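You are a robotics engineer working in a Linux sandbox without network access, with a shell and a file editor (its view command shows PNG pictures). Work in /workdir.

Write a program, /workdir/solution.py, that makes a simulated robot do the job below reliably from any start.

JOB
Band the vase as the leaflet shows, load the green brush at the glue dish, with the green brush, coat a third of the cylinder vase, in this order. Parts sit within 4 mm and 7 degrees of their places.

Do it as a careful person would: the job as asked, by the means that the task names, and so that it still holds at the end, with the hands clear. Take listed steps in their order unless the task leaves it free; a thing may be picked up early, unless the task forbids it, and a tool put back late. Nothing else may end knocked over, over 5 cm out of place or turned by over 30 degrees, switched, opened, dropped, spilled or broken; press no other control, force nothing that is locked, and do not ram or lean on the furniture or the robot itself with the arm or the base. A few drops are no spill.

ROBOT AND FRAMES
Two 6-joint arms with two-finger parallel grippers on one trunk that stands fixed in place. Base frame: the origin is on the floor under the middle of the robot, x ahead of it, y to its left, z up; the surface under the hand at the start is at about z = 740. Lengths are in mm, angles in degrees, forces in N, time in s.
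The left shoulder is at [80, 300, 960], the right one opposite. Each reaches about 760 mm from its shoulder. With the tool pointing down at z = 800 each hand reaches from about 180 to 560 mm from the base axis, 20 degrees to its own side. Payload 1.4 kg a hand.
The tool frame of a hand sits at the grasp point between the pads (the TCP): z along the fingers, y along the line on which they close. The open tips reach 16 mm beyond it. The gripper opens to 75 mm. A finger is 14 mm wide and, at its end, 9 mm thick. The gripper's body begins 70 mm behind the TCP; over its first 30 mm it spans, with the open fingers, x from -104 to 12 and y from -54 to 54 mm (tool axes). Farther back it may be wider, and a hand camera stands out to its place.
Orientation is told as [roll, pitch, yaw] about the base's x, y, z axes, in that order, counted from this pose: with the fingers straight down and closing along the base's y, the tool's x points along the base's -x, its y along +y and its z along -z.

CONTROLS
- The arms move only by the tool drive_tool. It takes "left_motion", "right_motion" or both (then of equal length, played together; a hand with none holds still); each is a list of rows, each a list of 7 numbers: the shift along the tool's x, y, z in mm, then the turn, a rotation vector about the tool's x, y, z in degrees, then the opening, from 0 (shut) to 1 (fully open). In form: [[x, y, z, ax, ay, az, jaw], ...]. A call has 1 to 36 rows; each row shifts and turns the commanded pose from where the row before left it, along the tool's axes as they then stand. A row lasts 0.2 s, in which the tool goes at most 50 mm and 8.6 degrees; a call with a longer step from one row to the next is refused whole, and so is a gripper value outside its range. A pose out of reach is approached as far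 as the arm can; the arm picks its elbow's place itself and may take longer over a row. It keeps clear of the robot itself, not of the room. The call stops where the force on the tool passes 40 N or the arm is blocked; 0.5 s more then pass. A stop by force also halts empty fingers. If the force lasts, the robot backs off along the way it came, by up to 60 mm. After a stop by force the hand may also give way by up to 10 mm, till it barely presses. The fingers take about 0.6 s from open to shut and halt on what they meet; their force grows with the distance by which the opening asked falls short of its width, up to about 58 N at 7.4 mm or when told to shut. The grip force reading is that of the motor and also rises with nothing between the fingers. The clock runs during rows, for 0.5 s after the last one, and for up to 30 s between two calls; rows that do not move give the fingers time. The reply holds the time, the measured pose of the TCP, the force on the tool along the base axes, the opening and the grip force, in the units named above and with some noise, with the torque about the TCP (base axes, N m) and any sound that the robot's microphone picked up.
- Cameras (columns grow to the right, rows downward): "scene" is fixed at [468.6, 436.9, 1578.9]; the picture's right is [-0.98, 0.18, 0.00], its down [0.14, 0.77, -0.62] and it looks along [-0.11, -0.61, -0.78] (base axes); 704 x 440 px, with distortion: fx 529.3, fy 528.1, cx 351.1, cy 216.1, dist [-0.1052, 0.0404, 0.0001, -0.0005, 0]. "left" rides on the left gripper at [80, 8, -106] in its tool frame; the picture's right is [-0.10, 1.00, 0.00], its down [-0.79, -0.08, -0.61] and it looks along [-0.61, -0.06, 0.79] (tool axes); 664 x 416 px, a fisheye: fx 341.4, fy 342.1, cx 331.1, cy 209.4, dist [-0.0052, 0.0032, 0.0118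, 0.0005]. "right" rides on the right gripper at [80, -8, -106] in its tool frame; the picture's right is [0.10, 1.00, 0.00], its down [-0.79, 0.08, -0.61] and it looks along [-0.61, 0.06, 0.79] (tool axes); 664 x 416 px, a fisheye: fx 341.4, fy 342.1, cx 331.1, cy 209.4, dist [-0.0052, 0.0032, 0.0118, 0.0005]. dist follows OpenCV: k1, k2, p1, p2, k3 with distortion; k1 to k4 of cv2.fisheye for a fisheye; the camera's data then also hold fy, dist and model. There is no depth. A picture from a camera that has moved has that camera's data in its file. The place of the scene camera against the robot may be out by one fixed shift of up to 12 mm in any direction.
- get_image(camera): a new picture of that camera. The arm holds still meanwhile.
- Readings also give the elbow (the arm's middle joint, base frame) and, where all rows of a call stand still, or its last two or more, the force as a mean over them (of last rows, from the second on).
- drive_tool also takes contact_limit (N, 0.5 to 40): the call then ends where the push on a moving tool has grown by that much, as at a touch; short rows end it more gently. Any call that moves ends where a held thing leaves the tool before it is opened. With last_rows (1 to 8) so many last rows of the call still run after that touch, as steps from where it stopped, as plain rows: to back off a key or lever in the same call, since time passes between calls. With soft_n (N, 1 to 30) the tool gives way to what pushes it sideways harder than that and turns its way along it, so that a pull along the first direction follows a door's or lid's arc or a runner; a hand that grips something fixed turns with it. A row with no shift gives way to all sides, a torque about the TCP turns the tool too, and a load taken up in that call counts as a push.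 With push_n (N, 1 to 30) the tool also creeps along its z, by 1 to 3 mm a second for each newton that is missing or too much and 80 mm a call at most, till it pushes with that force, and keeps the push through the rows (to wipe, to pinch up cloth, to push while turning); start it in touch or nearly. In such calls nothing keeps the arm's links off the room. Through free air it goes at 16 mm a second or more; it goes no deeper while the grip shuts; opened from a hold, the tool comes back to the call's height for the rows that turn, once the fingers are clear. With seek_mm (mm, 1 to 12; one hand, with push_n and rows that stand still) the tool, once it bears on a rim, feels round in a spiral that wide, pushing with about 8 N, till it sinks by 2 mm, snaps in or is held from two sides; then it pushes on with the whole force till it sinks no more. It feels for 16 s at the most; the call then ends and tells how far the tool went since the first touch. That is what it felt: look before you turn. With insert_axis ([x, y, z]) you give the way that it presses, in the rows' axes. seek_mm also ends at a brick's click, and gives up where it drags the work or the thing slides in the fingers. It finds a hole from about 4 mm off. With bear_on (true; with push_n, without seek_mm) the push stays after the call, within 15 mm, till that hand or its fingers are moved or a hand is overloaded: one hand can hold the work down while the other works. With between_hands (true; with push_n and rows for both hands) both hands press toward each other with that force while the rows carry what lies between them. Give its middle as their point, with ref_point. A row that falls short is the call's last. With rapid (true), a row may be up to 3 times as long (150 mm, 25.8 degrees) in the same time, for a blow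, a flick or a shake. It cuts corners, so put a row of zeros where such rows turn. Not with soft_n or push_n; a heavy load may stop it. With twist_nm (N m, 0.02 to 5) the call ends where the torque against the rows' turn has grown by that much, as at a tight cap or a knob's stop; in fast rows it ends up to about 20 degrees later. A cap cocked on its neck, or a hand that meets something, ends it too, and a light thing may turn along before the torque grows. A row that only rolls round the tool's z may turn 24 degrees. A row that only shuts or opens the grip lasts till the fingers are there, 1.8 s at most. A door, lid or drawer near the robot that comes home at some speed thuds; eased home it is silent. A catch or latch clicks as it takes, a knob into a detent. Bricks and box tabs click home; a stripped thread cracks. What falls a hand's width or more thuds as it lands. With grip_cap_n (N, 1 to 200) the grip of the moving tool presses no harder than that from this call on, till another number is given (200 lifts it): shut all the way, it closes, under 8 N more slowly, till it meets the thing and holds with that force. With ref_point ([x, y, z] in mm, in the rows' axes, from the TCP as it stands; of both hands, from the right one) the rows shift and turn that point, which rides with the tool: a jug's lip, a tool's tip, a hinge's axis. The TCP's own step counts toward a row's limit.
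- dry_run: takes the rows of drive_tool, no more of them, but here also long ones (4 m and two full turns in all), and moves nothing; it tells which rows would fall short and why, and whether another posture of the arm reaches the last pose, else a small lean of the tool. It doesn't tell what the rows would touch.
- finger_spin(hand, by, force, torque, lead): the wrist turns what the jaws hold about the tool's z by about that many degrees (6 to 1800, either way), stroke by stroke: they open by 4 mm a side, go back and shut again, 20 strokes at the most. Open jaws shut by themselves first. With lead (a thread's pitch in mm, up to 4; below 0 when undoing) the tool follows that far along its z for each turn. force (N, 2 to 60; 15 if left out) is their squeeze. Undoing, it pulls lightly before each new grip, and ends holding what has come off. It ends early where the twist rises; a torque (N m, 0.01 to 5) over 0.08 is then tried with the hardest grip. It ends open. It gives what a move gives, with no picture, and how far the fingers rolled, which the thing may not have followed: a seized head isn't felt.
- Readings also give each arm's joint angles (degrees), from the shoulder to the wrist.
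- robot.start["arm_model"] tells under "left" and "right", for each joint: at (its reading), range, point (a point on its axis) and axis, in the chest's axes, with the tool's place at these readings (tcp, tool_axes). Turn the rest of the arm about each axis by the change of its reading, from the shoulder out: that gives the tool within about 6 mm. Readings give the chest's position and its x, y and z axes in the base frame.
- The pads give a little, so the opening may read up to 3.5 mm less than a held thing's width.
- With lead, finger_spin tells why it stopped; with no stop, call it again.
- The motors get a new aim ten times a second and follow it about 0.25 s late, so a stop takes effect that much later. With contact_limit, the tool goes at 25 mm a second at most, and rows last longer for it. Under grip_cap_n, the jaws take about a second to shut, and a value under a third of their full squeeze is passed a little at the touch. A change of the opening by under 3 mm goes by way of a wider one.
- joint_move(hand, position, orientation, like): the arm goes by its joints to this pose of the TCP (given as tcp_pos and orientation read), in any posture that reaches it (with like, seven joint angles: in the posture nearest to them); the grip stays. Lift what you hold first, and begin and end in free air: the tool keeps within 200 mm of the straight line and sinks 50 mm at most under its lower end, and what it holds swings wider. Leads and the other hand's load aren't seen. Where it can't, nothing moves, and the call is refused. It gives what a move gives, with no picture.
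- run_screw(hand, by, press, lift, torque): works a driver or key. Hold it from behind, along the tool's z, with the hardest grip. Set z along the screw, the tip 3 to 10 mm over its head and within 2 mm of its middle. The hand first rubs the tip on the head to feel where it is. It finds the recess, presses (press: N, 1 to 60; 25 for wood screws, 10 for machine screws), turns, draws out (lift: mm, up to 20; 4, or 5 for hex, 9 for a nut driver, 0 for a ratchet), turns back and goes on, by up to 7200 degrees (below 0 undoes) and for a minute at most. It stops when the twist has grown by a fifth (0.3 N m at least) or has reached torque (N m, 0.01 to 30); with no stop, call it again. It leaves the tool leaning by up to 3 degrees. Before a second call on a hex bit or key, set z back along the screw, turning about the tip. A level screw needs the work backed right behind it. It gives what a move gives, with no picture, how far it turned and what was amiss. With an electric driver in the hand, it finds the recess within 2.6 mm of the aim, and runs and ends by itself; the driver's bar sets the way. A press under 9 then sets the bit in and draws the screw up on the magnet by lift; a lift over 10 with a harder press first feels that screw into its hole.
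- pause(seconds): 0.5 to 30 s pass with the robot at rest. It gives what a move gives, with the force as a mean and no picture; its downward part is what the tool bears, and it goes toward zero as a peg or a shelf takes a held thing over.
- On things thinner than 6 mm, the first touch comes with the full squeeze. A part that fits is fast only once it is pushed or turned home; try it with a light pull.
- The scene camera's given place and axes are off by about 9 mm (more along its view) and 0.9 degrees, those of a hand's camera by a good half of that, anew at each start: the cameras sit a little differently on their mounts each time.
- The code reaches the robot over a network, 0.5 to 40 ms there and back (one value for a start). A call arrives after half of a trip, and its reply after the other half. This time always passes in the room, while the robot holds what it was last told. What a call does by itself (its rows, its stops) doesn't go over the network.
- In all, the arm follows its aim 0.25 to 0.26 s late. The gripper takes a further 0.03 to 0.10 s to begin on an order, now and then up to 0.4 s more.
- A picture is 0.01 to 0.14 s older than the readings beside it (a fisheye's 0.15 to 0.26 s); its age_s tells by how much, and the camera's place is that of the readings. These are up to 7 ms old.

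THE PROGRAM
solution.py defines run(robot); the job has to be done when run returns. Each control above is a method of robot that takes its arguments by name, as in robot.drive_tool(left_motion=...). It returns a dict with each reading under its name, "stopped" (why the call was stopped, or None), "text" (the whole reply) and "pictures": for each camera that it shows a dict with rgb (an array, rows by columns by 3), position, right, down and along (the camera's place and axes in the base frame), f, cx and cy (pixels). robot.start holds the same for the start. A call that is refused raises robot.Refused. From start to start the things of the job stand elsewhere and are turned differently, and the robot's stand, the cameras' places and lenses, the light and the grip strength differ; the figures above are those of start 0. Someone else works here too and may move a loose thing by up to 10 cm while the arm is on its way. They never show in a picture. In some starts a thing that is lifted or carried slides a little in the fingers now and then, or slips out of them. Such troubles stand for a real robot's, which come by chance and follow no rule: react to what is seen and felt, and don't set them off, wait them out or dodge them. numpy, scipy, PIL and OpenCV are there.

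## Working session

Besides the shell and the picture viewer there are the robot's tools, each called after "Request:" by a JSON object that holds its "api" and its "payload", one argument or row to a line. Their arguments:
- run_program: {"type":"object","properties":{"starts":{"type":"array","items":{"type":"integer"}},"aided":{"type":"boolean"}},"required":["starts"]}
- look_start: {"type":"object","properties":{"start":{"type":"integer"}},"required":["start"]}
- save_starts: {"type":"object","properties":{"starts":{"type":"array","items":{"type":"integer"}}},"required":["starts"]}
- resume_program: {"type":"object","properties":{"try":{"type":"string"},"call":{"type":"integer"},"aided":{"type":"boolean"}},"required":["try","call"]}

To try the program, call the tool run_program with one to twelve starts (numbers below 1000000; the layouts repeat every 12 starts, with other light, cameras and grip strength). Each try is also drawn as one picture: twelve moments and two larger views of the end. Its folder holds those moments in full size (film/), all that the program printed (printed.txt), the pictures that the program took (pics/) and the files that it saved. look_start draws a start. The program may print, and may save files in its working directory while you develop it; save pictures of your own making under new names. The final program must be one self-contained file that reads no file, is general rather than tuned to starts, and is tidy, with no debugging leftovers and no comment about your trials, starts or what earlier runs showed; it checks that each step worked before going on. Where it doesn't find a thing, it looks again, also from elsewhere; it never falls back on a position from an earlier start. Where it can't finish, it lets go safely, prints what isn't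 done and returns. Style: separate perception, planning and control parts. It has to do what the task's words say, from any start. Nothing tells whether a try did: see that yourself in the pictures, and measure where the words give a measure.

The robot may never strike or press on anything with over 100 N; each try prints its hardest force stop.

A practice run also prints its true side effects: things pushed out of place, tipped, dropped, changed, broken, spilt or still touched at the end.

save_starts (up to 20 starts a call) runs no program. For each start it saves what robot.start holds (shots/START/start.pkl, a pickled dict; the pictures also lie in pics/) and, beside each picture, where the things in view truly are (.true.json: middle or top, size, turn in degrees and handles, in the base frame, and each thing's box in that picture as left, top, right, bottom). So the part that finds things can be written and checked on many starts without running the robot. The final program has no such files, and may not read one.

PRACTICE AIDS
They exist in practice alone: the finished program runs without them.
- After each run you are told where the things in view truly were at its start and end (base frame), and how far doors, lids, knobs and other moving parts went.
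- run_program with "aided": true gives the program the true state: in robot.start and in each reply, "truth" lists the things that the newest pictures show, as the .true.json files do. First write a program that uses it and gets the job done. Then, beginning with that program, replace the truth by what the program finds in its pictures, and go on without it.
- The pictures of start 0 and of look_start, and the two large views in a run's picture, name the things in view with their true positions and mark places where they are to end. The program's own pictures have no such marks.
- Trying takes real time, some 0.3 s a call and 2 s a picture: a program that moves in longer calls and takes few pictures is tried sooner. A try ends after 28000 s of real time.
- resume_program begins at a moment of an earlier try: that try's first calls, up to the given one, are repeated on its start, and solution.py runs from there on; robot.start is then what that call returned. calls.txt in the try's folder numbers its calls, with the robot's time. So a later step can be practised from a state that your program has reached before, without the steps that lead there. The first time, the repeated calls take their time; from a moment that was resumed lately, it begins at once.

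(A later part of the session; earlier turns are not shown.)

```bash
cd /workdir; cat src/45_scene.py src/50_room.py src/52_plans.py
```

```text
# ======================================================================================
# Perception: where the things are
# ======================================================================================

SURE_MERIT = 4.3
FIRM_SUPPORT, SURE_SUPPORT, LEAST_SUPPORT, CLOSE_SUPPORT = 0.6, 0.42, 0.33, 0.27
LEVEL_SPREAD = np.array([3.0, 3.0, 0.8, 0.4, 0.4, 1.0])
ASLANT_SPREAD = np.array([3.0, 3.0, 2.0, 2.0, 2.0, 1.0])
LOOSE_SPREAD = np.array([4.0, 4.0, 4.0, 2.5, 2.5, 2.5])
GRIP_SPREAD = (2.5, 1.0, 2.5, 1.5, 4.0, 1.5)


def align_thing(views, kind, places, spread, rolls=(0,)):
    """The best match of a thing near its believed place; for the brush, of several turns about its length."""
    guesses = [places[kind] @ pose(turn(roll * X)) for roll in rolls]
    matches = [align(views, shape_among([kind], {**places, kind: guess}), guess, spread, 200) for guess in guesses]
    return max(matches, key=lambda match: match.evidence)


def slips(kind, in_hand, down, end_on):
    """Poses in the tool frame to which a held thing may have slid or turned. Seen end on, a slide cannot be told from a tilt."""
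    axis = in_hand[:3, 2 if kind.radius else 0]
    shifts = [distance * axis for distance in ((-8, 8) if kind.radius else (-20, -10, 10, 20)) if not end_on]
    if kind is VASE:
        ways = [-axis] if angle_between(-axis, down) < 20 else [-axis, unit(down * (1, 0, 1))]
        shifts += [distance * way for distance in range(16, 57, 8) for way in ways]
    pivots = [pose(turn(angle * Y)) @ in_hand for angle in (-24, -12, 12, 24)]
    rolls = [in_hand @ pose(turn(angle * X)) for angle in (-45, -30, -15, 15, 30, 45) if kind is BRUSH]
    return [shifted(in_hand, shift) for shift in shifts] + pivots + rolls


def anchored(view, shape, frame, spread):
    """A copy of a view that is placed by how it sees a shape with a known pose, and how well that was seen."""
    match, view = align([view], shape, frame, spread, 600), copy.copy(view)
    view.pose = frame @ inverse(match.pose) @ view.pose
    return view, match.support * (match.seen > 20)


class Scene:
    """The believed poses of the things that are at rest and not lost."""

    def __init__(self):
        self.calibration = Calibration()
        self.places = {}
        self.traces = {}
        self.seated = set()

    def lose(self, kind, place):
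        self.places.pop(kind, None)
        self.seated.discard(kind)
        self.traces[kind] = place

    def lift(self, kind):
        """Note that a thing is no longer at rest, and give where it was."""
        self.lose(kind, self.places[kind])
        return self.traces[kind]

    def last_seen(self, kinds):
        """The place on the ground near which one of these things was last seen, or None."""
        for kind in kinds:
            if kind in self.traces:
                return on_ground(self.calibration.board, self.traces[kind][None, :3, 3])[0]
        return None

    def ground(self):
        return [TABLE, BOARD_SOLIDS[0].at(self.calibration.board)]

    def solids(self, without=()):
        rests = [solid.at(self.calibration.board) for solid in BOARD_SOLIDS[1:]]
        return rests + [solid.at(place) for kind, place in self.places.items() if kind not in without for solid in kind.solids]

    def unexplored(self, missing):
        """Solids that cover all places where the missing things may stand."""
        heights = [kind.height + SEATS[VASE].rest * (kind is VASE and kind in self.traces) for kind in missing]
        solids = [block((-420, -200, 0), (320, 200, max(height, DISH_HEIGHT) + 5)) for height in heights]
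        if LEAFLET in missing:
            solids.append(block((-330, -20, -200), (330, 320, 0)).at(pose(position=(0, 135, -8)) @ LEAFLET_SHEET))
        return [replace(solid.at(self.calibration.board), opaque=False) for solid in solids]

    def is_level(self, place):
        ground = on_ground(self.calibration.board, place[None, :3, 3])[0]
        return tilt_of(place) < 3.5 and abs(place[2, 3] - ground[2]) < 4.5

    def levelled(self, place):
        ground = on_ground(self.calibration.board, place[None, :3, 3])[0]
        return flat_pose(*ground, heading(place[:3, 0]))

    def find(self, views, kinds):
        """Search the pictures for some things, and note those that are found beyond doubt."""
        board, found = self.calibration.board, []
        for kind in sorted(kinds, key=KINDS.index):
            leaflet = self.places.get(LEAFLET)
            matches = search(views, kind, *likely_poses(views, kind, board, leaflet))
            if kind is VASE and matches[0].merit < 1.4 * SURE_MERIT:
                matches += search(views, kind, toppled(board, leaflet), np.full(6, 4.0))
            if kind is BRUSH:
                matches = [align_thing(views, kind, {kind: matches[0].pose}, ASLANT_SPREAD, range(-75, 91, 15))]
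            sure = [match for match in matches if match.merit > SURE_MERIT and match.support > SURE_SUPPORT]
            if kind is LEAFLET and sure:
                self.places[kind] = self.levelled(sure[0].pose)
            found += [(kind, match) for match in sure]
        for kind, match in sorted(found, key=lambda entry: -entry[1].support):
            taken = [other.middle(place) for other, place in self.places.items() if other.radius]
            if kind not in self.places and all(length(kind.middle(match.pose) - middle) > 20 for middle in taken if kind.radius):
                self.places[kind] = match.pose
                self.confirm(views, kind)
        for kind, seat in SEATS.items():
            if kind in kinds and kind not in self.places and seat.base in self.tower():
                self.check_seat(views, kind, SURE_SUPPORT)

    def tower(self):
        """The pedestal and the parts that have been seen to sit on it."""
        return [kind for kind in (PEDESTAL, *SEATS) if kind in self.places and (kind is PEDESTAL or kind in self.seated)]

    def confirm(self, views, kind, spread=None):
        """Look for a thing at its believed place and correct that. A thing that is not there counts as lost."""
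        group = self.tower() if kind in self.tower() else [kind]
        guess = before = self.places[group[0]]
        usual = LOOSE_SPREAD if kind is BRUSH else ASLANT_SPREAD
        if kind is not BRUSH and self.is_level(before):
            guess, usual = self.levelled(before), LEVEL_SPREAD
        match = align(views, shape_among(group, self.places), guess, usual if spread is None else spread, 500)
        there = match.support > LEAST_SUPPORT and match.seen > 20
        for member in group:
            if there:
                self.places[member] = match.pose @ inverse(before) @ self.places[member]
            else:
                self.lift(member)
        return there

    def check_seat(self, views, kind, least_support=LEAST_SUPPORT):
        """See how a part that has been let go sits on its base. A part that is not there counts as lost."""
        seat, tower = SEATS[kind], self.tower()
        seated = self.places[seat.base] @ pose(position=seat.rest * Z)
        places = {**self.places, kind: seated}
        views = [anchored(view, shape_among(tower, places), places[PEDESTAL], (3, 3, 2, 0.6, 0.6, 0.5))[0] for view in views]
        best = align_thing(views, kind, places, (1, 1, 1, 1, 1, 0))
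        higher = [seated @ pose(position=height * Z) for height in np.arange(7, seat.mouth - seat.rest + 4, 7)]
        rival = max((align_thing(views, kind, {**places, kind: guess}, (1.5, 1.5, 2, 2, 2, 0)) for guess in higher), key=lambda match: match.evidence)
        best = rival if rival.outdoes(best) else best
        self.lose(kind, seated)
        if best.support > least_support and best.seen > 15:
            off_seat = inverse(seated) @ best.pose
            if max(off_seat[2, 3], length(off_seat[:2, 3])) < 2.5 + 1.5 * seat.slack and tilt_of(off_seat) < 5:
                self.seated.add(kind)
            self.places[kind] = seated if kind in self.seated else best.pose
        return kind in self.seated

    def in_hand(self, views, kind, tool, guess, spread):
        """A held thing's pose in the tool frame, or None where the pictures do not show it there."""
        def fit(in_hand):
            places = {**self.places, kind: tool @ in_hand}
            return align_thing(views, kind, places, spread_about(tool, spread, places[kind]))

        best = fit(guess)
        for _ in range(3):
            if best.support > FIRM_SUPPORT and kind is not VASE:
                break
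            start = inverse(tool) @ best.pose if best.support > CLOSE_SUPPORT else guess
            rival = max(map(fit, slips(kind, start, -tool[2, :3], spread[2] == 0)), key=lambda match: match.evidence)
            if not rival.outdoes(best):
                break
            best = rival
        return inverse(tool) @ best.pose if best.support > CLOSE_SUPPORT and best.seen > 20 else None

    def from_aside(self, view, posture, kind, guess, spread):
        """Another camera's view of a hand, placed by the fingers, and the held thing's pose in the tool frame; or None."""
        tool = self.calibration.tool(posture)
        view, support = anchored(view, gripper_shape(posture.hand, posture.opening), tool, (5, 5, 5, 0.6, 0.6, 0.6))
        in_hand = self.in_hand([view], kind, tool, guess, spread) if support > LEAST_SUPPORT else None
        return None if in_hand is None else (view, in_hand)


def bristle_tint(view, brush):
    """The logarithm of blue over red on the flat of the bristles, which glue turns from yellow to pale blue; None where it is hidden."""
    bristles = carry(brush, box_points(range(86, 102), range(-5, 6), [0]))
    if view.sees(bristles).mean() < 0.9:
        return None
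    red, _, blue = view.sample(view.rgb, view.project(bristles)).mean(axis=0) * view.white
    return math.log(blue / red)


class Approach:
    """Follows a held part and the mouth that it is to enter. Each camera compares the two for itself,
    so that the cameras' own places do not matter."""

    def __init__(self, scene, kind, in_hand):
        self.scene, self.kind, self.seat = scene, kind, SEATS[kind]
        self.seen = {hand: (in_hand, scene.places[self.seat.base]) for hand in HANDS}

    def measure(self, views, tool, doubt):
        """From the part's foot to the mouth, and the turn that makes their axes parallel; or None."""
        base, offsets, weights, leans, lean_weights = self.seat.base, [], [], [], []
        for hand, view in views.items():
            in_hand, base_pose = self.seen[hand]
            shift = base_pose @ inverse(self.scene.places[base])
            places = {kind: shift @ self.scene.places[kind] for kind in self.scene.tower()} | {self.kind: tool @ in_hand}
            mouth = pose(position=carry(base_pose, self.seat.mouth * Z))
            priors = {self.kind: np.diag(np.square([doubt, doubt, doubt, 1.5, 1.5, 0])),
                      base: spread_about(mouth, (doubt, doubt, doubt, 0.4, 0.4, 0), base_pose)}
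            part, target = (align_thing([view], kind, places, prior) for kind, prior in priors.items())
            if min(part.support, target.support) < LEAST_SUPPORT or min(part.seen, target.seen) < 15:
                continue
            self.seen[hand] = inverse(tool) @ part.pose, target.pose
            foot, mouth = part.pose[:3, 3], carry(target.pose, self.seat.mouth * Z)
            along = (mouth - view.eye) / 140
            covariance = (part.covariance_at(foot, priors[self.kind] * 4) + target.covariance_at(mouth, priors[base] * 4)
                          + (0.04 * np.eye(3) + 0.5 * np.outer(along, along)) * (along @ along))
            offsets.append(mouth - foot)
            weights.append(np.linalg.inv(covariance))
            leans.append(turn_between(part.pose[:3, 2], target.pose[:3, 2]))
            lean_weights.append(np.outer(unit(along), unit(along)) + 0.25 * np.eye(3))
        return (weighted_mean(offsets, weights), weighted_mean(leans, lean_weights)) if offsets else None


def weighted_mean(vectors, weights):
    return np.linalg.solve(np.sum(weights, axis=0), np.einsum("kij,kj->i", weights, vectors))


# ======================================================================================
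# Planning: what is in the way, and ways around it
# ======================================================================================

TABLE = block((-2000, -2000, 0), (2000, 2000, TABLE_Z))
TRUNK = [block((-300, -410, 858), (163, 410, 897)), block((-300, -200, 0), (110, 200, 860)), block((-150, -60, 890), (40, 60, 1700)),
         *(drum(58, 890, 1015).at(flat_pose(65, 300 * side, 0)) for side in (-1, 1))]
SELF_MARGIN, SELF_COMFORT = 12.0, 44.0


def ball_distance(points, balls):
    squares = dot(points, points)[..., None] - 2 * points @ balls[:, :3].T + dot(balls[:, :3], balls[:, :3])
    return (np.sqrt(np.abs(squares)) - balls[:, 3]).min(-1)


@dataclass
class Space:
    """The room as one arm finds it. `on_tool` is balls in its tool frame, `other_arm` balls in the base frame,
    and `shunned` the postures in which the arm has lately met with a setback."""
    calibration: Calibration
    hand: str
    on_tool: np.ndarray
    ground: list
    solids: list
    other_arm: np.ndarray
    shunned: list

    def joints_for(self, tool, slack=0.0):
        return self.calibration.joints_for(self.hand, tool, slack=slack)

    def tool_at(self, joints):
        return self.calibration.frames(self.hand, joints)[..., 6, :, :]

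    def balls_at(self, joints):
        return body_balls(self.calibration.frames(self.hand, joints), self.on_tool)

    def gaps(self, joints, grace=0.0):
        """The least gaps to the room and to the robot, for one posture or an array of them. Small parts may be nearer the ground by `grace`."""
        balls = self.balls_at(joints)
        centres, radii = balls[..., :3], balls[..., 3]
        room = [solid.distance(centres) + grace * (radii < 9.5) for solid in self.ground] + [solid.distance(centres) for solid in self.solids]
        robot, free = ball_distance(centres, self.other_arm), len(ARM_BALLS[1]) + len(ARM_BALLS[2])
        robot[..., free:] = np.min([robot[..., free:]] + [solid.distance(centres[..., free:, :]) for solid in TRUNK], axis=0)
        return (np.min(room, axis=0) - radii).min(-1), (robot - radii).min(-1)

    def clearance(self, joints):
        """The least gap to anything, less the margin that the robot keeps to itself."""
        room, robot = self.gaps(joints)
        return np.minimum(room, robot - SELF_MARGIN)

    def setbacks_near(self, postures):
        return sum(np.any(joint_travel(postures - joints) < 10) for joints in self.shunned)

    def effort(self, tools, least_gap=4.0, grace=0.0):
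        """How awkward some poses of the tool are together: infinite where one is out of reach or too near something."""
        postures = []
        for tool in tools:
            postures.append(self.joints_for(tool))
            if postures[-1] is None:
                return math.inf
        postures = np.array(postures)
        room, robot = (gaps.min() for gaps in self.gaps(postures, grace))
        if room < least_gap or robot < SELF_MARGIN:
            return math.inf
        margins = np.minimum(postures - JOINT_LOW, JOINT_HIGH - postures).min(0)
        cramped = np.maximum((8, 8, 25, 10, 12, 8) - margins, 0).sum()
        twisted = np.abs(postures[:, 4:] - JOINT_ZERO[4:]).mean(0) @ (2, 1)
        return max(22 - room, 0) + 1.3 * max(SELF_COMFORT - robot, 0) + 0.6 * cramped + 0.04 * twisted + 25 * self.setbacks_near(postures)

    def in_sight(self, eye, point):
        """Whether nothing stands between an eye and the surroundings of a point."""
        sight = np.linspace(eye, point + 75 * unit(eye - point), 14)
        gaps = [solid.distance(sight) for solid in self.solids + TRUNK if solid.opaque] + [ball_distance(sight, self.other_arm)]
        return np.min(gaps) > 15

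    def line(self, start, tool, slack=1.5):
        """Postures that take the tool straight from a posture to a pose, or None."""
        origin = self.tool_at(start)
        step = difference(tool, origin)
        count = math.ceil(max(length(step[:3]) / 12, length(step[3:]) / 4, 1))
        path = [start] + [self.joints_for(blend(origin, tool, k / count), slack) for k in range(1, count + 1)]
        return None if any(joints is None for joints in path) else np.array(path)

    def is_clear(self, corners, margin):
        """Whether a way keeps its margin, which may shrink toward ends that are themselves near something."""
        path = spaced(np.array(corners), 1.5)
        gaps = self.clearance(path)
        travel = np.r_[0, np.cumsum(joint_travel(np.diff(path, axis=0)))]
        needed = np.minimum(gaps[0] - 1.5 + 0.7 * travel, gaps[-1] - 1.5 + 0.7 * (travel[-1] - travel))
        return bool(np.all(gaps >= np.minimum(needed, margin)))

    def route(self, start, goal):
        """A short clear way between two postures, with a smaller margin only where it must be; or None."""
        rng = np.random.default_rng(0)
        for margin, scatter in itertools.product((22, 15, 9), (8, 16, 30)):
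            if self.is_clear([start, goal], margin):
                return spaced(np.array([start, goal]), 2.0)
            shares = np.sort(rng.uniform(0, 1, (150, 2, 1)), axis=1)
            bends = rng.normal(0, scatter, (150, 1, 6)) + rng.normal(0, scatter / 2, (150, 2, 6)) + scatter * UPWARD
            stops = np.clip(start + (goal - start) * shares + bends, JOINT_LOW, JOINT_HIGH)
            ways = [np.array([start, *pair, goal]) for pair in stops[self.clearance(stops).min(1) > margin]]
            for way in sorted(ways, key=lambda w: joint_travel(np.diff(w, axis=0)).sum())[:40]:
                if self.is_clear(way, margin):
                    return spaced(way, 2.0)
        return None


UPWARD = np.array([0, -0.7, -0.2, 0.3, 0, 0])


def joint_travel(change):
    """How far a change of posture moves the hand, counted in degrees of the shoulder."""
    return np.linalg.norm(change * np.array([1, 1, 1, 0.6, 0.5, 0.3]), axis=-1)


def spaced(corners, spacing):
    """Postures at even steps along a way that is given by its corners."""
    legs = [np.linspace(a, b, math.ceil(joint_travel(b - a) / spacing + 1e-6) + 1)[1:] for a, b in zip(corners, corners[1:])]
    return np.vstack([corners[:1], *legs])


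# ======================================================================================
# Planning: where to look from
# ======================================================================================

def bearing_from(hand, point):
    return heading(np.asarray(point) - (60, 300 * SIDE[hand], 0))


def joint_margin(joints):
    return float(np.minimum(joints - JOINT_LOW, JOINT_HIGH - joints).min())


def viewpoints(space, point, distance, elevation, bearing=None, leeway=math.inf):
    """Postures from which the hand's camera has a point in plain view, those nearest to the wish first and shunned ones last."""
    mount = space.calibration.mount[space.hand]
    aim = mount[:3, :3] @ turn(15 * X) @ Z
    ahead = bearing_from(space.hand, point)
    bearing = ahead if bearing is None else bearing
    options = itertools.product(ahead + np.arange(-100, 101, 12.5), range(-30, 70, 8), (1.0, 1.2, 1.45, 1.8))
    options = [(abs(wrap(yaw - bearing)) * 0.6 + abs(67 - tilt - elevation) + 60 * (farther - 1), yaw, tilt, farther) for yaw, tilt, farther in options]
    shunned = []
    for _, yaw, tilt, farther in sorted(option for option in options if option[0] < leeway):
        rotation = tool_rotation(yaw, tilt)
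        eye = point - rotation @ aim * distance * farther
        joints = space.joints_for(pose(rotation, eye - rotation @ mount[:3, 3]))
        if joints is not None and joint_margin(joints) > 3 and space.clearance(joints) > 25 and space.in_sight(eye, point):
            if space.setbacks_near(joints):
                shunned.append(joints)
            else:
                yield joints
    yield from shunned


def parking_pose(hand):
    return pose(tool_rotation(0), (275, 320 * SIDE[hand], 985))


def lookouts(board, near=None):
    """The rounds of a search, each a list of looks: hand, point, distance and elevation."""
    rounds = [(("right", 0, 0, 380, 55), ("right", 170, -20, 330, 75), ("left", 0, 0, 380, 55), ("left", -250, 0, 330, 55)),
              (("left", -120, -90, 300, 70), ("left", -330, 110, 300, 45), ("right", 220, 90, 300, 60)),
              (("right", -120, 100, 330, 45), ("right", 260, -90, 300, 80), ("left", 120, -110, 330, 60))]
    if near is not None:
        yield [(hand, near, 320, 55) for hand in HANDS]
    for looks in rounds:
        yield [(hand, carry(board, (x, y, 0)), distance, elevation) for hand, x, y, distance, elevation in looks]
```

```bash
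cd /workdir; cat src/54_grasps.py src/56_brushwork.py
```

```text
# ======================================================================================
# Planning: how to take the parts and where to build
# ======================================================================================

HOVER, LIFT = 22.0, 35.0
FINGER_GRACE = 12.0
SPINS = np.arange(0, 360, 10.0)


@dataclass
class Grasp:
    """How to take a thing: its pose in the tool frame, the range of the fingers' opening on it and their opening before,
    from how far back along them to come, and how the hand's camera may correct that pose."""
    in_hand: np.ndarray
    widths: tuple
    dislike: float = 0.0
    opening: float = FULL_OPENING
    hand: str = ""
    stand_off: float = 60.0
    spread: tuple = GRIP_SPREAD
    for_painting: bool = False

    def holds_at(self, opening):
        return self.widths[0] < opening < self.widths[1]


def hold(tilt, height, in_tool):
    """A round thing's pose in the frame of a tilted tool, where its axis at some height passes a point."""
    return pose(position=in_tool) @ inverse(pose(tool_rotation(0, tilt), height * Z))


def clasps(kind):
    """The ways to hold a round thing across its middle."""
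    widths = kind.grip_width - 3.5, kind.grip_width + 3.5
    if kind is VASE:
        for tilt in (25, 35, 45, 55):
            under_palm = (60 - kind.radius * math.sin(tilt * RAD)) / math.cos(tilt * RAD)
            yield Grasp(hold(tilt, kind.height - under_palm, -2 * X), widths, abs(tilt - 27) / 5)
        for tilt, height in itertools.product((63, 70, 77, 84, 88, 92), (64, 72, 80)):
            yield Grasp(hold(tilt, height, 7 * Z - 2 * X), widths, tilt / 6)
    else:
        for tilt, higher in itertools.product((-15, -5, 5, 15, 25, 35, 45), (0, 3)):
            yield Grasp(hold(tilt, max(kind.height - 1, 19) + higher, -4 * X), widths, abs(tilt - 30) / 4 + higher)


def pinches(band):
    """The ways to hold a band by its wall, which need less room but only serve to move it."""
    for tilt, side in itertools.product((-20, -10, 5, 20), (-1, 1)):
        yield Grasp(hold(tilt, 20, side * (band.radius - 2) * Y - 4 * X), (0.6, 13.0), abs(tilt - 10) / 6, opening=30.0)


def squared(kind, in_hand, grasp):
    """A thing's pose in the tool frame once the closing fingers have pushed it square between them."""
    axis = in_hand[:3, 2 if kind.radius else 0]
    turned = pose(turn(turn_between(axis, axis * (1, 0, 1)))) @ in_hand
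    return shifted(turned, Y * ((0 if kind is BRUSH else grasp.in_hand[1, 3]) - turned[1, 3]))


def slip_between(before, after):
    """How far a held thing has slid through the fingers, and by what angle it has turned in them."""
    return np.array([length((after @ inverse(before))[:3, 3]), length(difference(after, before)[3:])])


def spun(frame, spin):
    return frame @ pose(turn(spin * Z))


def depth_of_reach(kind, in_hand):
    """How far a held part can follow its axis into its seat before the vase's top nears the palm."""
    seat = SEATS[kind]
    depths = np.arange(seat.mouth - seat.rest, 0, -2.0)
    if seat.base is not VASE:
        return depths[0]
    hand = np.vstack([PLATE_BALLS, HOUSING_BALLS])
    gaps = [(drum(VASE.radius, -200, depth).at(in_hand).distance(hand[:, :3]) - hand[:, 3]).min() for depth in depths]
    return depths[np.argmax(np.array(gaps) > 3)]


def hover_of(kind):
    """How high over its goal a thing is brought. The vase may have slid far down in the fingers by then."""
    return 2 * HOVER if kind is VASE else HOVER


def best_arrival(space, kind, in_hand, frame, depth):
    """The least effort and the spin with which a held round thing can come down its axis to below a frame."""
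    def effort(spin):
        end = spun(frame, spin) @ pose(position=-depth * Z) @ inverse(in_hand)
        return space.effort([shifted(end, (depth + hover_of(kind)) * frame[:3, 2]), end, backed_off(end, 80)], grace=FINGER_GRACE)
    return min((effort(spin), spin) for spin in SPINS)


def seat_of(scene, kind, in_hand):
    """The frame of the mouth that a part's foot has to reach, and how far it then goes down."""
    seat = SEATS[kind]
    return scene.places[seat.base] @ pose(position=seat.mouth * Z), depth_of_reach(kind, in_hand)


def best_departure(space, kind, place, in_hand):
    """The least effort with which a round thing can be taken, and the spin and the stand-off for it."""
    top = max(carry(place, kind.balls[:, :3])[:, 2] + kind.balls[:, 3])
    options = []
    for spin in SPINS:
        tool = spun(place, spin) @ inverse(in_hand)
        stand_off = float(np.clip((top + 35 - tool[2, 3]) / max(-tool[2, 2], 0.01), 60, 130))
        options.append((space.effort([tool, backed_off(tool, stand_off), shifted(tool, LIFT * Z)], grace=FINGER_GRACE), spin, stand_off))
    return min(options)


def plan_grasp(scene, kind, place, grasps, space_for, site=None):
    """The easiest grasp of a round thing with which it can also be put on a site or else on its seat; or None."""
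    least, best = math.inf, None
    for grasp, hand in itertools.product(sorted(grasps, key=lambda grasp: grasp.dislike), HANDS):
        if grasp.dislike >= least:
            break
        effort, spin, stand_off = best_departure(space_for(hand, [kind], grasp.opening), kind, place, grasp.in_hand)
        effort += grasp.dislike
        if effort < least:
            goal, beside = ((site, 0.0), [kind]) if site is not None else (seat_of(scene, kind, grasp.in_hand), [kind, VASE])
            effort += best_arrival(space_for(hand, beside, grasp.opening), kind, grasp.in_hand, *goal)[0]
        if effort < least:
            least, best = effort, replace(grasp, in_hand=spun(grasp.in_hand, -spin), hand=hand, stand_off=stand_off)
    return best


def reach_from(hand, point):
    return length(np.subtract(point[:2], (60, 300 * SIDE[hand])))


def is_good_site(scene, place):
    """Whether the vase can be built up and coated on a pedestal that stands there."""
    before_leaflet = -local(scene.places[LEAFLET], place[:3, 3])[1]
    return (scene.is_level(place) and before_leaflet > 55
            and 330 < reach_from("right", place[:3, 3]) < 560 and 420 < reach_from("left", place[:3, 3]) < 670)


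def free_sites(scene, kind, place):
    """Places on the board for a thing, first those with room, in easy reach and near to where it is."""
    points = carry(scene.calibration.board, level_grid((-160, -70), (161, 71), 14.0, 0).reshape(-1, 3))
    gaps = np.min([solid.distance(points + 8 * Z) for solid in scene.solids([kind])], axis=0) - kind.radius
    ways = np.linalg.norm(points - place[:3, 3], axis=1)
    right, left = (np.array([reach_from(hand, point) for point in points]) for hand in ("right", "left"))
    strains = np.maximum(right - 490, 0) + (np.maximum(left - 600, 0) if kind is PEDESTAL else np.maximum(260 - right, 0))
    inside = np.all(np.abs(local(scene.calibration.board, points)[:, :2]) < BOARD_HALF - kind.radius - 4, axis=1)
    order = np.argsort(np.maximum(55 - gaps, 0) + 0.15 * ways + 0.5 * strains)
    sites = [flat_pose(*points[k]) for k in order if gaps[k] > 12 and inside[k]]
    return [site for site in sites if kind is not PEDESTAL or is_good_site(scene, site)]


def plan_move(scene, kind, space_for):
    """A grasp and a site that bring the pedestal to where the vase can be built, or a band to where it can be clasped."""
    for site in free_sites(scene, kind, scene.places[kind])[:24:3]:
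        if kind is PEDESTAL or plan_grasp(scene, kind, site, clasps(kind), space_for):
            grasps = clasps(kind) if kind.height > WIDE_BAND.height else [*clasps(kind), *pinches(kind)]
            grasp = plan_grasp(scene, kind, scene.places[kind], grasps, space_for, site)
            if grasp:
                return grasp, site
    return None



# ======================================================================================
# Planning: how to hold the brush, dip it and stroke with it
# ======================================================================================

PAINTER, HELPER = "left", "right"
PEN_TILT, PEN_STATION = 80.0, -62.0
END_ON_SPREAD = (1.5, 1.0, 0.0, 1.5, 3.0, 2.0)


def pen_grasps():
    """The painter's grasps: near the handle's end, with the brush nearly along the fingers and its flat face toward them."""
    poses = [pose(turn((PEN_TILT - 180) * Y) @ turn(roll * X), -3 * X) @ pose(position=-PEN_STATION * X) for roll in (90, -90)]
    return [Grasp(in_hand, (3.5, 11.0), 0.0, 40.0, PAINTER, 70.0, END_ON_SPREAD, True) for in_hand in poses]


def sunk_fingers(board, tool, opening, margin):
    """How far the fingertips are under the ground, which is the board's top within a margin around it, and how low they reach."""
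    fingers = carry_balls(tool, finger_balls(opening))
    ground = np.where(beyond_board(board, fingers[:, :3])[0] < fingers[:, 3] + margin, BOARD_Z, TABLE_Z)
    undersides = fingers[:, 2] - fingers[:, 3]
    return max((ground - undersides).max(), 0), undersides.min()


CENTRED = [(34.0, 0, 5), (25.0, 0, 5), (19.0, 0, 5)]
OFF_CENTRE = [(25.0, side * aside, margin) for side in (-1, 1) for aside, margin in ((6, 5), (8.5, 4), (9.5, 1))]


def cross_grasps(scene, hand, place, space_for, ways=CENTRED + OFF_CENTRE, count=8):
    """The few easiest grasps across its handle with which a hand can take the brush from a place.

    Each way is an opening, how far aside of the handle it is centred, and the margin kept to the board's edge."""
    board, options, grasps = scene.calibration.board, [], []
    for (opening, aside, margin), station, flip, tilt in itertools.product(ways, (10, 22, -2, 32, -18), (180, 0), (-8, 5, 18, 30, 42, 54)):
        rotation, handle = tool_rotation(heading(place[:3, 0]) + flip, tilt), carry(place, station * X)
        handle[2] = max(handle[2], on_ground(board, handle[None])[0, 2] + HANDLE_RADIUS)
        tool = pose(rotation, handle + rotation @ (0, aside, -4))
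        rise, lowest = sunk_fingers(board, tool, opening, margin)
        if handle[2] - (lowest + rise) > 3.5:
            dislike = (34 - opening) / 1.5 + abs(aside) + 5 * (5 - margin) + abs(station - 12) / 4 + abs(tilt - 15) / 8 + 3 * (flip == 0)
            options.append(Grasp(inverse(shifted(tool, max(rise - 1.5, 0) * Z)) @ place, (6.0, 14.0), dislike, opening, hand))
    spaces = {opening: space_for(hand, [BRUSH], opening) for opening, _, _ in ways}
    for grasp in sorted(options, key=lambda grasp: grasp.dislike):
        if len(grasps) == count and grasp.dislike > grasps[-1].dislike:
            break
        tool = place @ inverse(grasp.in_hand)
        grasp.dislike += spaces[grasp.opening].effort([tool, backed_off(tool, 60), shifted(tool, LIFT * Z)], grace=FINGER_GRACE)
        if grasp.dislike < math.inf:
            grasps = sorted([*grasps, grasp], key=lambda grasp: grasp.dislike)[:count]
    return grasps


def brush_places(scene, home=None):
    """Places to lay the brush: at its home or beside that, on its rests, and on free parts of the board."""
    board = scene.calibration.board

    def room_at(place):
        points = carry(place, BRUSH.balls[:, :3])
        level = np.ptp(on_ground(board, points)[:, 2]) == 0
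        return level * min(solid.distance(points).min() for solid in scene.solids([BRUSH]))

    def lying_at(points, yaws):
        return list(lying(on_ground(board, points) + HANDLE_RADIUS * Z, yaws))

    places = []
    if home is not None:
        beside = home[:3, 3] + np.outer((15, -15, 30, -30), np.cross(Z, home[:3, 0]))
        places += [home] + [place for place in lying_at(beside, [heading(home[:3, 0])]) if room_at(place) > 15]
    places += [spun(board @ BRUSH_ON_RESTS, yaw) for yaw in (0, 180)]
    free = lying_at(carry(board, level_grid((-140, -70), (141, 71), 35.0, 0).reshape(-1, 3)), np.arange(0, 360, 30))
    free = [place for place in free if room_at(place) > 25 and reach_from(HELPER, place[:3, 3]) < 520]
    return places + sorted(free, key=lambda place: -min(room_at(place), 70) + length(place[:3, 3] - board[:3, 3]) / 10)[:24]


def unrolled(brush, up):
    """The brush's frame, turned about its length till its z is as near to a direction as can be."""
    along = brush[:3, 0]
    across = unit(np.cross(up, along))
    return pose(np.c_[along, across, np.cross(along, across)], brush[:3, 3])


def laying_pose(in_hand, place):
    """The tool's pose that holds the brush along a place, with the fingers leaning to neither side."""
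    return unrolled(place, Z) @ inverse(unrolled(in_hand, -Z - X))


def plan_laying(space, in_hand, opening, places):
    """The brush's pose from which a hand can let it go onto the first of some places; or None.

    Where the hand has no room to hold it flat, its bristles touch down first."""
    tip = pose(position=BRUSH_TIP * X)
    for slope, place in itertools.product((0, 20, 28), places):
        brush = unrolled(place, Z) @ tip @ pose(turn(slope * Y), slope / 3 * Z) @ inverse(tip)
        rise = max(sunk_fingers(space.calibration.board, laying_pose(in_hand, brush), opening, 4)[0] - 1.5, 0)
        tool = laying_pose(in_hand, shifted(brush, rise * Z))
        if rise < 6 and space.effort([tool, backed_off(tool, 60), shifted(tool, LIFT * Z)], grace=FINGER_GRACE) < math.inf:
            return shifted(brush, rise * Z)
    return None


def drop_risk(board, brush):
    """How bad it would be if the brush slipped out at a pose: it should fall no great way, and well inside the table's near edge."""
    _, inward, height = local(board, brush[:3, 3])
    return height / 15 + max(-30 - inward, 0) / 3


def plan_handover(held, grasps, space_for):
    """A pose of the brush at which it can pass from one grasp to one of some others, and that one; or None."""
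    spaces = {hand: space_for(hand, [BRUSH], 12) for hand in HANDS}
    board, rng, options = spaces[PAINTER].calibration.board, np.random.default_rng(0), []
    for grasp in itertools.islice(itertools.cycle(grasps), 6000):
        yaw, slope, roll, *place = rng.uniform((-110, -20, -180, -300, -130, 60), (20, 50, 180, 100, 80, 300))
        frame = pose(turn(yaw * Z) @ turn(slope * Y) @ turn(roll * X), carry(board, place))
        margin = 20.0
        for each, share in itertools.product((held, grasp), (0, 1)):
            if margin > 5:
                joints = solve_joints(each.hand, backed_off(frame @ inverse(each.in_hand), share * each.stand_off))
                margin = min(margin, 0 if joints is None else joint_margin(joints))
        if margin > 5 and min(solid.distance(carry(frame, BRUSH.balls[:, :3])).min() for solid in spaces[PAINTER].solids + spaces[PAINTER].ground) > 40:
            options.append((drop_risk(board, frame) - margin, frame, grasp))

    def effort(frame, grasp):
        total = grasp.dislike + drop_risk(board, frame)
        for one, other in ((held, grasp), (grasp, held)):
            joints, tool = spaces[other.hand].joints_for(frame @ inverse(other.in_hand)), frame @ inverse(one.in_hand)
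            if joints is None or total == math.inf:
                return math.inf
            space = replace(spaces[one.hand], on_tool=hand_balls(one.hand, one.opening), other_arm=spaces[other.hand].balls_at(joints))
            total += space.effort([tool, backed_off(tool, one.stand_off)], least_gap=18)
        return total

    efforts = [(effort(*option[1:]), *option[1:]) for option in sorted(options, key=lambda option: option[0])[:300]]
    least, frame, grasp = min(efforts, key=lambda entry: entry[0], default=(math.inf, None, None))
    return (frame, grasp) if least < math.inf else None


def tip_frame(in_hand):
    """The frame of the brush's tip in the painter's tool frame: x along the brush, z up the bristles' width."""
    width = in_hand[:3, 1]
    return unrolled(in_hand @ pose(position=BRUSH_TIP * X), width * np.sign(-width[0]))


def pointing(tip, yaw, slope, roll=0.0):
    return pose(turn(yaw * Z) @ turn(slope * Y) @ turn(roll * X), tip)


def brush_space(space, in_hand):
    """The painter's room where the bristles are meant to touch."""
    return replace(space, on_tool=np.vstack([hand_balls(PAINTER, 8), carry_balls(in_hand, BRUSH.balls[:-3])]))


def plan_showing(painter, helper, in_hand):
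    """A pose of the brush's tip, and the helper's posture from which its camera faces the flat of the bristles; or None."""
    board, options = painter.calibration.board, []
    for x, y, z, yaw, slope in itertools.product(range(-220, 61, 70), (-70, 0, 70), (110, 170, 230, 290), range(-84, -11, 18), (12, 26)):
        tip = pointing(carry(board, (x, y, z)), yaw, slope)
        options.append((drop_risk(board, tip @ pose(position=-BRUSH_TIP * X)) + painter.effort([tip @ inverse(tip_frame(in_hand))], 30), tip))
    for _, tip in sorted((option for option in options if option[0] < math.inf), key=lambda option: option[0]):
        space = replace(helper, other_arm=painter.balls_at(painter.joints_for(tip @ inverse(tip_frame(in_hand)))))
        joints = next(viewpoints(space, carry(tip, -70 * X), 250, 18, heading(tip[:3, 1]), leeway=16), None)
        if joints is not None and not helper.setbacks_near(joints):
            return tip, joints
    return None


DISH_FLOOR, ABOVE_DISH = 2.0, 45.0
BRUSH_PROFILE = np.vstack([np.linspace((0, 0, -10), (-28, 0, -10), 5), np.linspace((-35, 0, -8.6), (-62, 0, -4.8), 5),
                           np.linspace((-72, 0, -5.5), (-130, 0, -5.5), 6), [(0, 0, 10)]])


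def room_in_dish(points):
    """How far points in the dish's frame are from its wall: inside of it or above it."""
    beyond = np.abs(points[:, :2]) - (GLUE_HALF - GLUE_CORNER)
    inside = GLUE_CORNER - np.linalg.norm(np.maximum(beyond, 0), axis=1) - np.minimum(beyond.max(1), 0)
    return np.maximum(inside - 4, points[:, 2] - DISH_HEIGHT).min()


def plan_dip(space, in_hand, dish):
    """The pose of the brush's tip, in the dish's frame, with its lower corner on the floor; or None."""
    space = replace(space, solids=[solid for solid in space.solids if solid.distance(carry(dish, 10 * Z)) > 0])
    options = []
    for swing, slope in itertools.product(range(-60, 61, 10), range(22, 63, 5)):
        yaw = bearing_from(PAINTER, dish[:3, 3]) + swing - heading(dish[:3, 0])
        corners = [pointing(along * direction(yaw) + DISH_FLOOR * Z, yaw, slope) for along in range(-10, 41, 5)]
        tip = max((corner @ pose(position=BRUSH_HALF_WIDTH * Z) for corner in corners), key=lambda tip: room_in_dish(carry(tip, BRUSH_PROFILE)))
        room = room_in_dish(carry(tip, BRUSH_PROFILE))
        if room > 1:
            tool = dish @ tip @ inverse(tip_frame(in_hand))
            options.append((brush_space(space, in_hand).effort([tool, shifted(tool, ABOVE_DISH * Z)]) + 3 * max(9 - room, 0) + slope / 10, tip))
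    least, tip = min(options, key=lambda option: option[0], default=(math.inf, None))
    return tip if least < math.inf else None


STRIPE = 12
STROKE_TOP, STROKE_BOTTOM = 120.0, 42.0
ANGLES_OF_ATTACK = [*itertools.product((14, 25, 36), (8, 18, 30, 42)), (50, 8), (50, 18)]
SKID = 0.3


@dataclass
class Stroke:
    """A stripe down the vase between its bands. The brush meets the glass at the grazing angle, whose sign tells from which side."""
    azimuth: float
    grazing: float
    slope: float
    effort: float = math.inf

    def tool(self, in_hand, vase, height, gap, back=0.0):
        """The tool's pose with the tip at a height on the vase and a gap from it, drawn back from there along the brush.

        The tip's edge lies along the glass, with its upper and its lower end pressed a little harder from stripe to stripe.
        Pressed on, the tip skids some way round the vase, so it is aimed short of its stripe."""
        aim = self.azimuth - SKID * self.grazing
        tip = carry(vase, height * Z) + (VASE.radius + gap) * direction(aim)
        yaw = aim + math.copysign(90, self.grazing) + self.grazing
        roll = math.atan(math.sin(self.slope * RAD) * math.tan(self.grazing * RAD)) / RAD + (4 if self.azimuth // STRIPE % 2 else -4)
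        return pointing(tip, yaw, self.slope, roll) @ pose(position=-back * X) @ inverse(tip_frame(in_hand))

    def pressing(self, in_hand, vase, height, harder):
        """The tool's pose that presses the tip on. High up the vase gives way; lower down the wrist has to, which it does sideways."""
        sideways = 1 + 4.5 * (STROKE_TOP - height) / (STROKE_TOP - STROKE_BOTTOM) + harder
        return self.tool(in_hand, vase, height, -4 - sideways, sideways * abs(math.sin(self.grazing * RAD)))

    def way_out(self, in_hand, vase, height):
        return [self.tool(in_hand, vase, height, 10), self.tool(in_hand, vase, height, 18, 45)]


def plan_stroke(space, in_hand, vase, azimuth):
    """The easiest stroke down a stripe; its effort is infinite where there is none."""
    space, strokes = brush_space(space, in_hand), []
    for (grazing, slope), side in itertools.product(ANGLES_OF_ATTACK, (-1, 1)):
        stroke = Stroke(azimuth, side * grazing, slope)
        ends = [stroke.tool(in_hand, vase, height, gap, back) for gap, back in ((-10, 0), (18, 45)) for height in (STROKE_TOP, STROKE_BOTTOM)]
        stroke.effort = space.effort(ends, least_gap=8) + max(25 - grazing, 3 * (grazing - 25)) / 6 + slope / 5
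        strokes.append(stroke)
    return min(strokes, key=lambda stroke: stroke.effort)


def plan_sweep(space, in_hand, vase, offset):
    """The azimuths of the stripes that the brush can reach, in their order round the vase from the side that faces away from the painter."""
    far_side = bearing_from(PAINTER, vase[:3, 3]) // STRIPE * STRIPE + offset
    return [azimuth for azimuth in far_side + np.arange(0, 360, STRIPE) if plan_stroke(space, in_hand, vase, azimuth).effort < math.inf]
```

```bash
cd /workdir; cat src/60_control.py src/65_hands.py
```

```text
# ======================================================================================
# Control: one arm
# ======================================================================================

ROW_TIME, ROW_SHIFT, ROW_TURN, ROWS_PER_CALL = 0.2, 49.0, 8.4, 36
JOINT_SPEED = np.array([40.0, 30.0, 30.0, 45.0, 45.0, 45.0])
FRICTION = np.array([0.38, 0.0, 0.8, 0.55, 0.62, 0.68])
FRICTION_PER_NM = np.array([0.0, 0.165, 0.0, 0.0, 0.0, 0.0])
RESTING_LEAD = 0.3
LIMIT_RESERVE = np.array([2.0, 2.0, 4.0, 1.2, 3.0, 2.0])
JOINT_GIVE = np.array([0.72, 0.72, 0.72, 5.7, 5.7, 5.7])
SHOULDER, SHOULDER_LAG = 1, 0.45


class Setback(Exception):
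    """A step has not gone as planned."""


class Arm:
    """Drives one arm. Its joints stick, so the command has to lead each of them by its friction."""

    def __init__(self, robot, hand, listeners):
        self.robot, self.hand, self.listeners = robot, hand, listeners
        self.joints = self.opening = None
        self.read(robot.start)
        self.command = self.joints
        self.jaw = FULL_OPENING
        self.side = np.zeros(6)
        self.bias = np.zeros(6)
        self.extra_friction = np.zeros(6)
        self.held = self.in_hand = self.grasp = None
        self.goal, self.shunned = self.joints, []
        listeners.append(self.read)

    @property
    def posture(self):
        return Posture(self.hand, self.joints, self.side, self.opening)

    @property
    def angles(self):
        """The joints' angles as they would read without backlash."""
        return self.joints - BACKLASH * self.side

    def read(self, reply):
        joints = solve_joints(self.hand, read_pose(reply, self.hand), slack=30)
        self.joints = self.joints if joints is None else joints
        self.opening = reply[self.hand + "_opening"]

    def friction(self, joints):
        return FRICTION + self.extra_friction + FRICTION_PER_NM * np.abs(gravity_torques(link_frames(self.hand, joints)))

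    def offset(self, joints):
        """How far the command has to stand from a posture to hold it, with the load in the hand."""
        if self.held is None:
            return self.bias
        frames = link_frames(self.hand, joints)
        levers = joint_jacobian(frames, self.held.middle(frames[6] @ self.in_hand))[2] / RAD / 1000
        return self.bias + JOINT_GIVE * self.held.weight * levers

    def rows(self, commands):
        """Rows of drive_tool that pass through these postures, and the posture at the end of each."""
        rows, ends, last = [], [], self.command
        for command in np.clip(commands, JOINT_LOW - LIMIT_RESERVE, JOINT_HIGH + LIMIT_RESERVE):
            whole = difference(tool_pose(self.hand, command), tool_pose(self.hand, last))
            count = math.ceil(1.02 * max(length(whole[:3]) / ROW_SHIFT, length(whole[3:]) / ROW_TURN, 0.1))
            for end in np.linspace(last, command, count + 1)[1:]:
                step = inverse(tool_pose(self.hand, last)) @ tool_pose(self.hand, end)
                rows.append([*step[:3, 3].tolist(), *turn_vector(step[:3, :3]).tolist(), self.jaw / FULL_OPENING])
                ends.append(end)
                last = end
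        return rows, ends

    def play(self, commands):
        """Send postures to the robot as they are."""
        rows, ends = self.rows(commands)
        for first in range(0, len(rows), ROWS_PER_CALL):
            batch = slice(first, first + ROWS_PER_CALL)
            try:
                reply = self.robot.drive_tool(**{self.hand + "_motion": rows[batch]})
            except self.robot.Refused as refusal:
                raise Setback(f"a move of the {self.hand} arm was refused: {refusal}") from refusal
            for listener in self.listeners:
                listener(reply)
            self.command = ends[batch][-1]
            if reply["stopped"] or "out of reach" in reply["text"]:
                self.take_over(reply)
                raise Setback(f"the {self.hand} arm stopped: {reply['stopped'] or 'it cannot go there'}")

    def take_over(self, reply):
        """Command the arm to where a reply has it, after the robot has changed the command on its own."""
        self.command = self.joints
        with contextlib.suppress(self.robot.Refused):
            self.read(self.robot.joint_move(hand=self.hand, position=reply[self.hand + "_tcp_pos"], orientation=reply[self.hand + "_orientation"]))

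    def wait(self, rows=2):
        self.play([self.command] * rows)

    def timed(self, path, speed):
        """A posture for each row along a path, with a gentle start and end, and how each joint is turning there."""
        tools = tool_pose(self.hand, path)
        steps = np.array([difference(b, a) for a, b in zip(tools, tools[1:])])
        seconds = np.max([np.linalg.norm(steps[:, :3], axis=1) / speed, np.linalg.norm(steps[:, 3:], axis=1) / min(38, speed / 3),
                          (np.abs(np.diff(path, axis=0)) / JOINT_SPEED).max(1)], axis=0)
        clock = np.r_[0, np.cumsum(seconds + 1e-6)]
        count = math.ceil(clock[-1] / ROW_TIME) + (2 if speed > 60 else 0)
        pace = np.minimum(np.minimum(np.arange(count), np.arange(count)[::-1]) + 1, 3 if speed > 60 else 1)
        times = np.r_[0, np.cumsum(pace)] / pace.sum() * clock[-1]
        postures = np.column_stack([np.interp(times, clock, angles) for angles in path.T])
        return postures[1:], np.tanh(np.diff(postures, axis=0) * (count / 0.2) * (pace.mean() / pace)[:, None])

    def follow(self, path, speed=210.0, free=True):
        """Move along a path of postures and come to rest at its end. A move in free air also teaches the arm's sag."""
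        self.goal = path[-1]
        postures, turning = self.timed(path, speed)
        friction = self.friction(postures)
        commands = postures + [self.offset(joints) for joints in postures] + (friction + BACKLASH) * turning
        side = np.clip(self.side + turning.sum(0) * 0.5, -1, 1)
        self.side = np.where(np.abs(turning[-1]) > 0.5, np.sign(turning[-1]), side)
        take_up = path[0] + self.offset(path[0]) + 0.7 * friction[0] * turning[0]
        goal = postures[-1] + BACKLASH * self.side
        self.play([take_up, *commands, commands[-1], goal + self.offset(goal) + RESTING_LEAD * friction[-1] * self.side])
        if free and np.abs(goal - self.joints).max() > 1.5:
            self.wait()
        elif free:
            short = (goal - self.joints) * (np.abs(turning[-1]) > 0.9)
            self.bias = self.bias + 0.5 * short
            self.extra_friction = self.extra_friction + 0.08 * short * self.side

    def wiggle(self, joints, angles):
        """Bring a few joints to their angles in spite of friction, by a swing about them that dies away."""
        centre, swing = self.command.copy(), np.zeros(6)
        centre[joints] = angles + self.offset(self.joints)[joints]
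        swing[joints] = self.friction(self.joints)[joints]
        self.side = np.where(swing > 0, 0, self.side)
        self.play([centre + swing * size * (-1) ** k for k, size in enumerate(np.linspace(2.8, 1.0, 12))] + [centre] * 2)

    def turn_shoulder(self, angle):
        """Turn the shoulder alone, slowly, while friction holds the other joints still."""
        lead = math.copysign(self.friction(self.joints)[SHOULDER], angle)
        start = self.joints[SHOULDER] + self.offset(self.joints)[SHOULDER] + lead
        end = start + angle + math.copysign(SHOULDER_LAG, angle)
        angles = np.r_[np.linspace(start, end, math.ceil(abs(end - start) / 0.35) + 1), end, end - 0.7 * lead]
        commands = np.tile(self.command, (len(angles), 1))
        commands[:, SHOULDER] = angles
        self.side = np.where(np.arange(6) == SHOULDER, np.sign(angle), self.side)
        self.play(commands)

    def grip(self, opening):
        self.jaw = opening
        self.wait()


# ======================================================================================
# Control: both arms and the cameras
# ======================================================================================

class Worker:
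    """Looks, and moves the arms through the scene."""

    def __init__(self, robot):
        self.robot, self.scene = robot, Scene()
        self.calibration = self.scene.calibration
        listeners = []
        self.arms = {hand: Arm(robot, hand, listeners) for hand in HANDS}

    def tool(self, hand):
        return self.calibration.tool(self.arms[hand].posture)

    def missing(self):
        held = [arm.held for arm in self.arms.values()]
        return [kind for kind in KINDS if kind not in self.scene.places and kind not in held]

    def on_tool(self, hand):
        arm = self.arms[hand]
        held = [] if arm.held is None else [carry_balls(arm.in_hand, arm.held.balls)]
        return np.vstack([hand_balls(hand, arm.opening), *held])

    def space(self, hand, without=()):
        other = OTHER[hand]
        other_arm = body_balls(self.calibration.frames(other, self.arms[other].joints), self.on_tool(other))
        solids = self.scene.solids(without) + self.scene.unexplored(self.missing())
        return Space(self.calibration, hand, self.on_tool(hand), self.scene.ground(), solids, other_arm, self.arms[hand].shunned)

    def empty_space(self, hand, without=(), opening=FULL_OPENING):
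        """The room for a hand that is open and empty, once the other one is parked."""
        other = OTHER[hand]
        parked = body_balls(link_frames(other, solve_joints(other, parking_pose(other))), hand_balls(other, FULL_OPENING))
        return replace(self.space(hand, without), on_tool=hand_balls(hand, opening), other_arm=parked)

    def view_of(self, picture, camera):
        """A picture, placed as well as is known, with the robot's own body marked in it."""
        view = View(picture)
        view.posture = self.arms[camera].posture if camera in HANDS else None
        view.pose = self.calibration.camera(view)[0]
        for hand, arm in self.arms.items():
            if hand == camera:
                for hull in gripper_hulls(hand, arm.opening):
                    view.hide(carry(self.tool(hand), hull))
            else:
                view.hide_behind_balls(body_balls(self.calibration.frames(hand, arm.joints), hand_balls(hand, arm.opening)))
        view.hide_behind_boxes([solid for solid in TRUNK if not solid.round])
        return view

    def look(self, camera, learn=True):
        """A new view. What it shows of the board improves the calibration, unless that is to hold still."""
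        view = self.view_of(self.robot.get_image(camera=camera)["pictures"][camera], camera)
        if learn and self.calibration.board_settled:
            self.calibration.learn(view)
        return view

    def try_go(self, hand, postures):
        """Go to the first of some postures to which there is a clear way."""
        space = self.space(hand)
        for joints in itertools.islice(postures, 5):
            path = None if joints is None else space.route(self.arms[hand].angles, joints)
            if path is not None:
                self.arms[hand].follow(path)
                return True
        return False

    def go(self, hand, tool):
        if not self.try_go(hand, [self.calibration.joints_for(hand, tool, slack=1.5)]):
            raise Setback(f"there is no clear way for the {hand} hand")

    def slide(self, hand, tool, speed=50.0, free=True):
        """Move the tool in a straight line, to one pose or through several."""
        path, space = [self.arms[hand].angles], self.space(hand)
        for corner in np.reshape(tool, (-1, 4, 4)):
            leg = space.line(path[-1], corner, 3)
            if leg is None:
                raise Setback(f"the {hand} hand cannot reach that far")
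            path.extend(leg[1:])
        self.arms[hand].follow(np.array(path), speed, free)

    def reach(self, hand, tool):
        """Slide to a pose, and once more if the joints have stuck short of it."""
        for speed, free, good_enough in ((40, True, 2.0), (20, False, 7.0)):
            self.slide(hand, tool, speed, free)
            if length(difference(self.tool(hand), tool)[:3]) < good_enough:
                return
        raise Setback(f"something holds the {hand} hand back")

    def withdraw(self, hand, distance):
        """Draw a hand back along its fingers, as far as it can up to a distance."""
        space, arm = self.space(hand), self.arms[hand]
        for share in (1.0, 0.7, 0.4):
            path = space.line(arm.angles, backed_off(self.tool(hand), share * distance))
            if path is not None and space.clearance(path[-1]) > min(space.clearance(path[0]), 5):
                return arm.follow(path, 80)

    def back_out(self, hand):
        """Take a hand that is near something straight away from it. A part may be on its seat, so it only goes up."""
        space, arm, tool = self.space(hand), self.arms[hand], self.tool(hand)
        gap = space.clearance(arm.angles)
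        ways = [Z] if arm.held in (PEDESTAL, *SEATS) else [-tool[:3, 2], Z]
        for way, distance in itertools.product(ways, (90, 130, 50)):
            path = space.line(arm.angles, shifted(tool, distance * way))
            if gap < 20 and path is not None and space.clearance(path[-1]) > max(gap + 3, -5 if arm.held else -math.inf):
                return arm.follow(path, 70)

    def is_parked(self, hand):
        return length(difference(self.tool(hand), parking_pose(hand))[:3]) < 25

    def park(self, hand):
        if not self.is_parked(hand):
            self.go(hand, parking_pose(hand))

    def park_both(self):
        """Park the hands in whichever order leaves them a way."""
        with contextlib.suppress(Setback):
            self.park("left")
        self.park("right")
        self.park("left")

    def look_at(self, hand, point, distance, elevation):
        """A view of a point from about this distance and height, or None where the hand cannot get one."""
        return self.look(hand) if self.try_go(hand, viewpoints(self.space(hand), point, distance, elevation)) else None

    def descent(self, hand, point):
        """How a point on the tool moves per degree of each joint, and per mm that the shoulder alone lowers it."""
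        slopes = joint_jacobian(self.calibration.frames(hand, self.arms[hand].joints), point)[:3]
        return slopes, slopes[:, SHOULDER] / -slopes[2, SHOULDER]

    def nudge(self, hand, point, shift, within):
        """Shift a point on the tool sideways, by tenths of a mm, counted across the way that it will descend."""
        arm = self.arms[hand]
        on_tool, goal = local(self.tool(hand), point), point + shift
        slopes, downward = self.descent(hand, point)
        across = np.c_[np.eye(2), downward[:2]]
        pairs = ([3, 4], [2, 4], [3, 0], [2, 0])
        joints = next((pair for pair in pairs if np.linalg.svd(across @ slopes[:, pair])[1][-1] > 1.3), pairs[-1])
        trim = np.zeros(2)
        for _ in range(3):
            miss = across @ (goal - carry(self.tool(hand), on_tool))
            if length(miss) < within:
                break
            angles = arm.angles[joints] + np.linalg.solve(across @ slopes[:, joints], miss)
            arm.wiggle(joints, angles + trim)
            trim += 0.6 * (angles - arm.angles[joints])

    def lower(self, hand, point, distance):
        """Lower a point on the tool by the shoulder alone, till it is there or meets something. Tells how far it went."""
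        on_tool, travel = local(self.tool(hand), point), 0.0
        for _ in range(3):
            self.arms[hand].turn_shoulder((travel - distance) / self.descent(hand, point)[0][2, SHOULDER])
            before, travel = travel, point[2] - carry(self.tool(hand), on_tool)[2]
            if (distance - travel) * np.sign(distance) < 3 or abs(travel - before) < 1.5:
                break
        return travel
```

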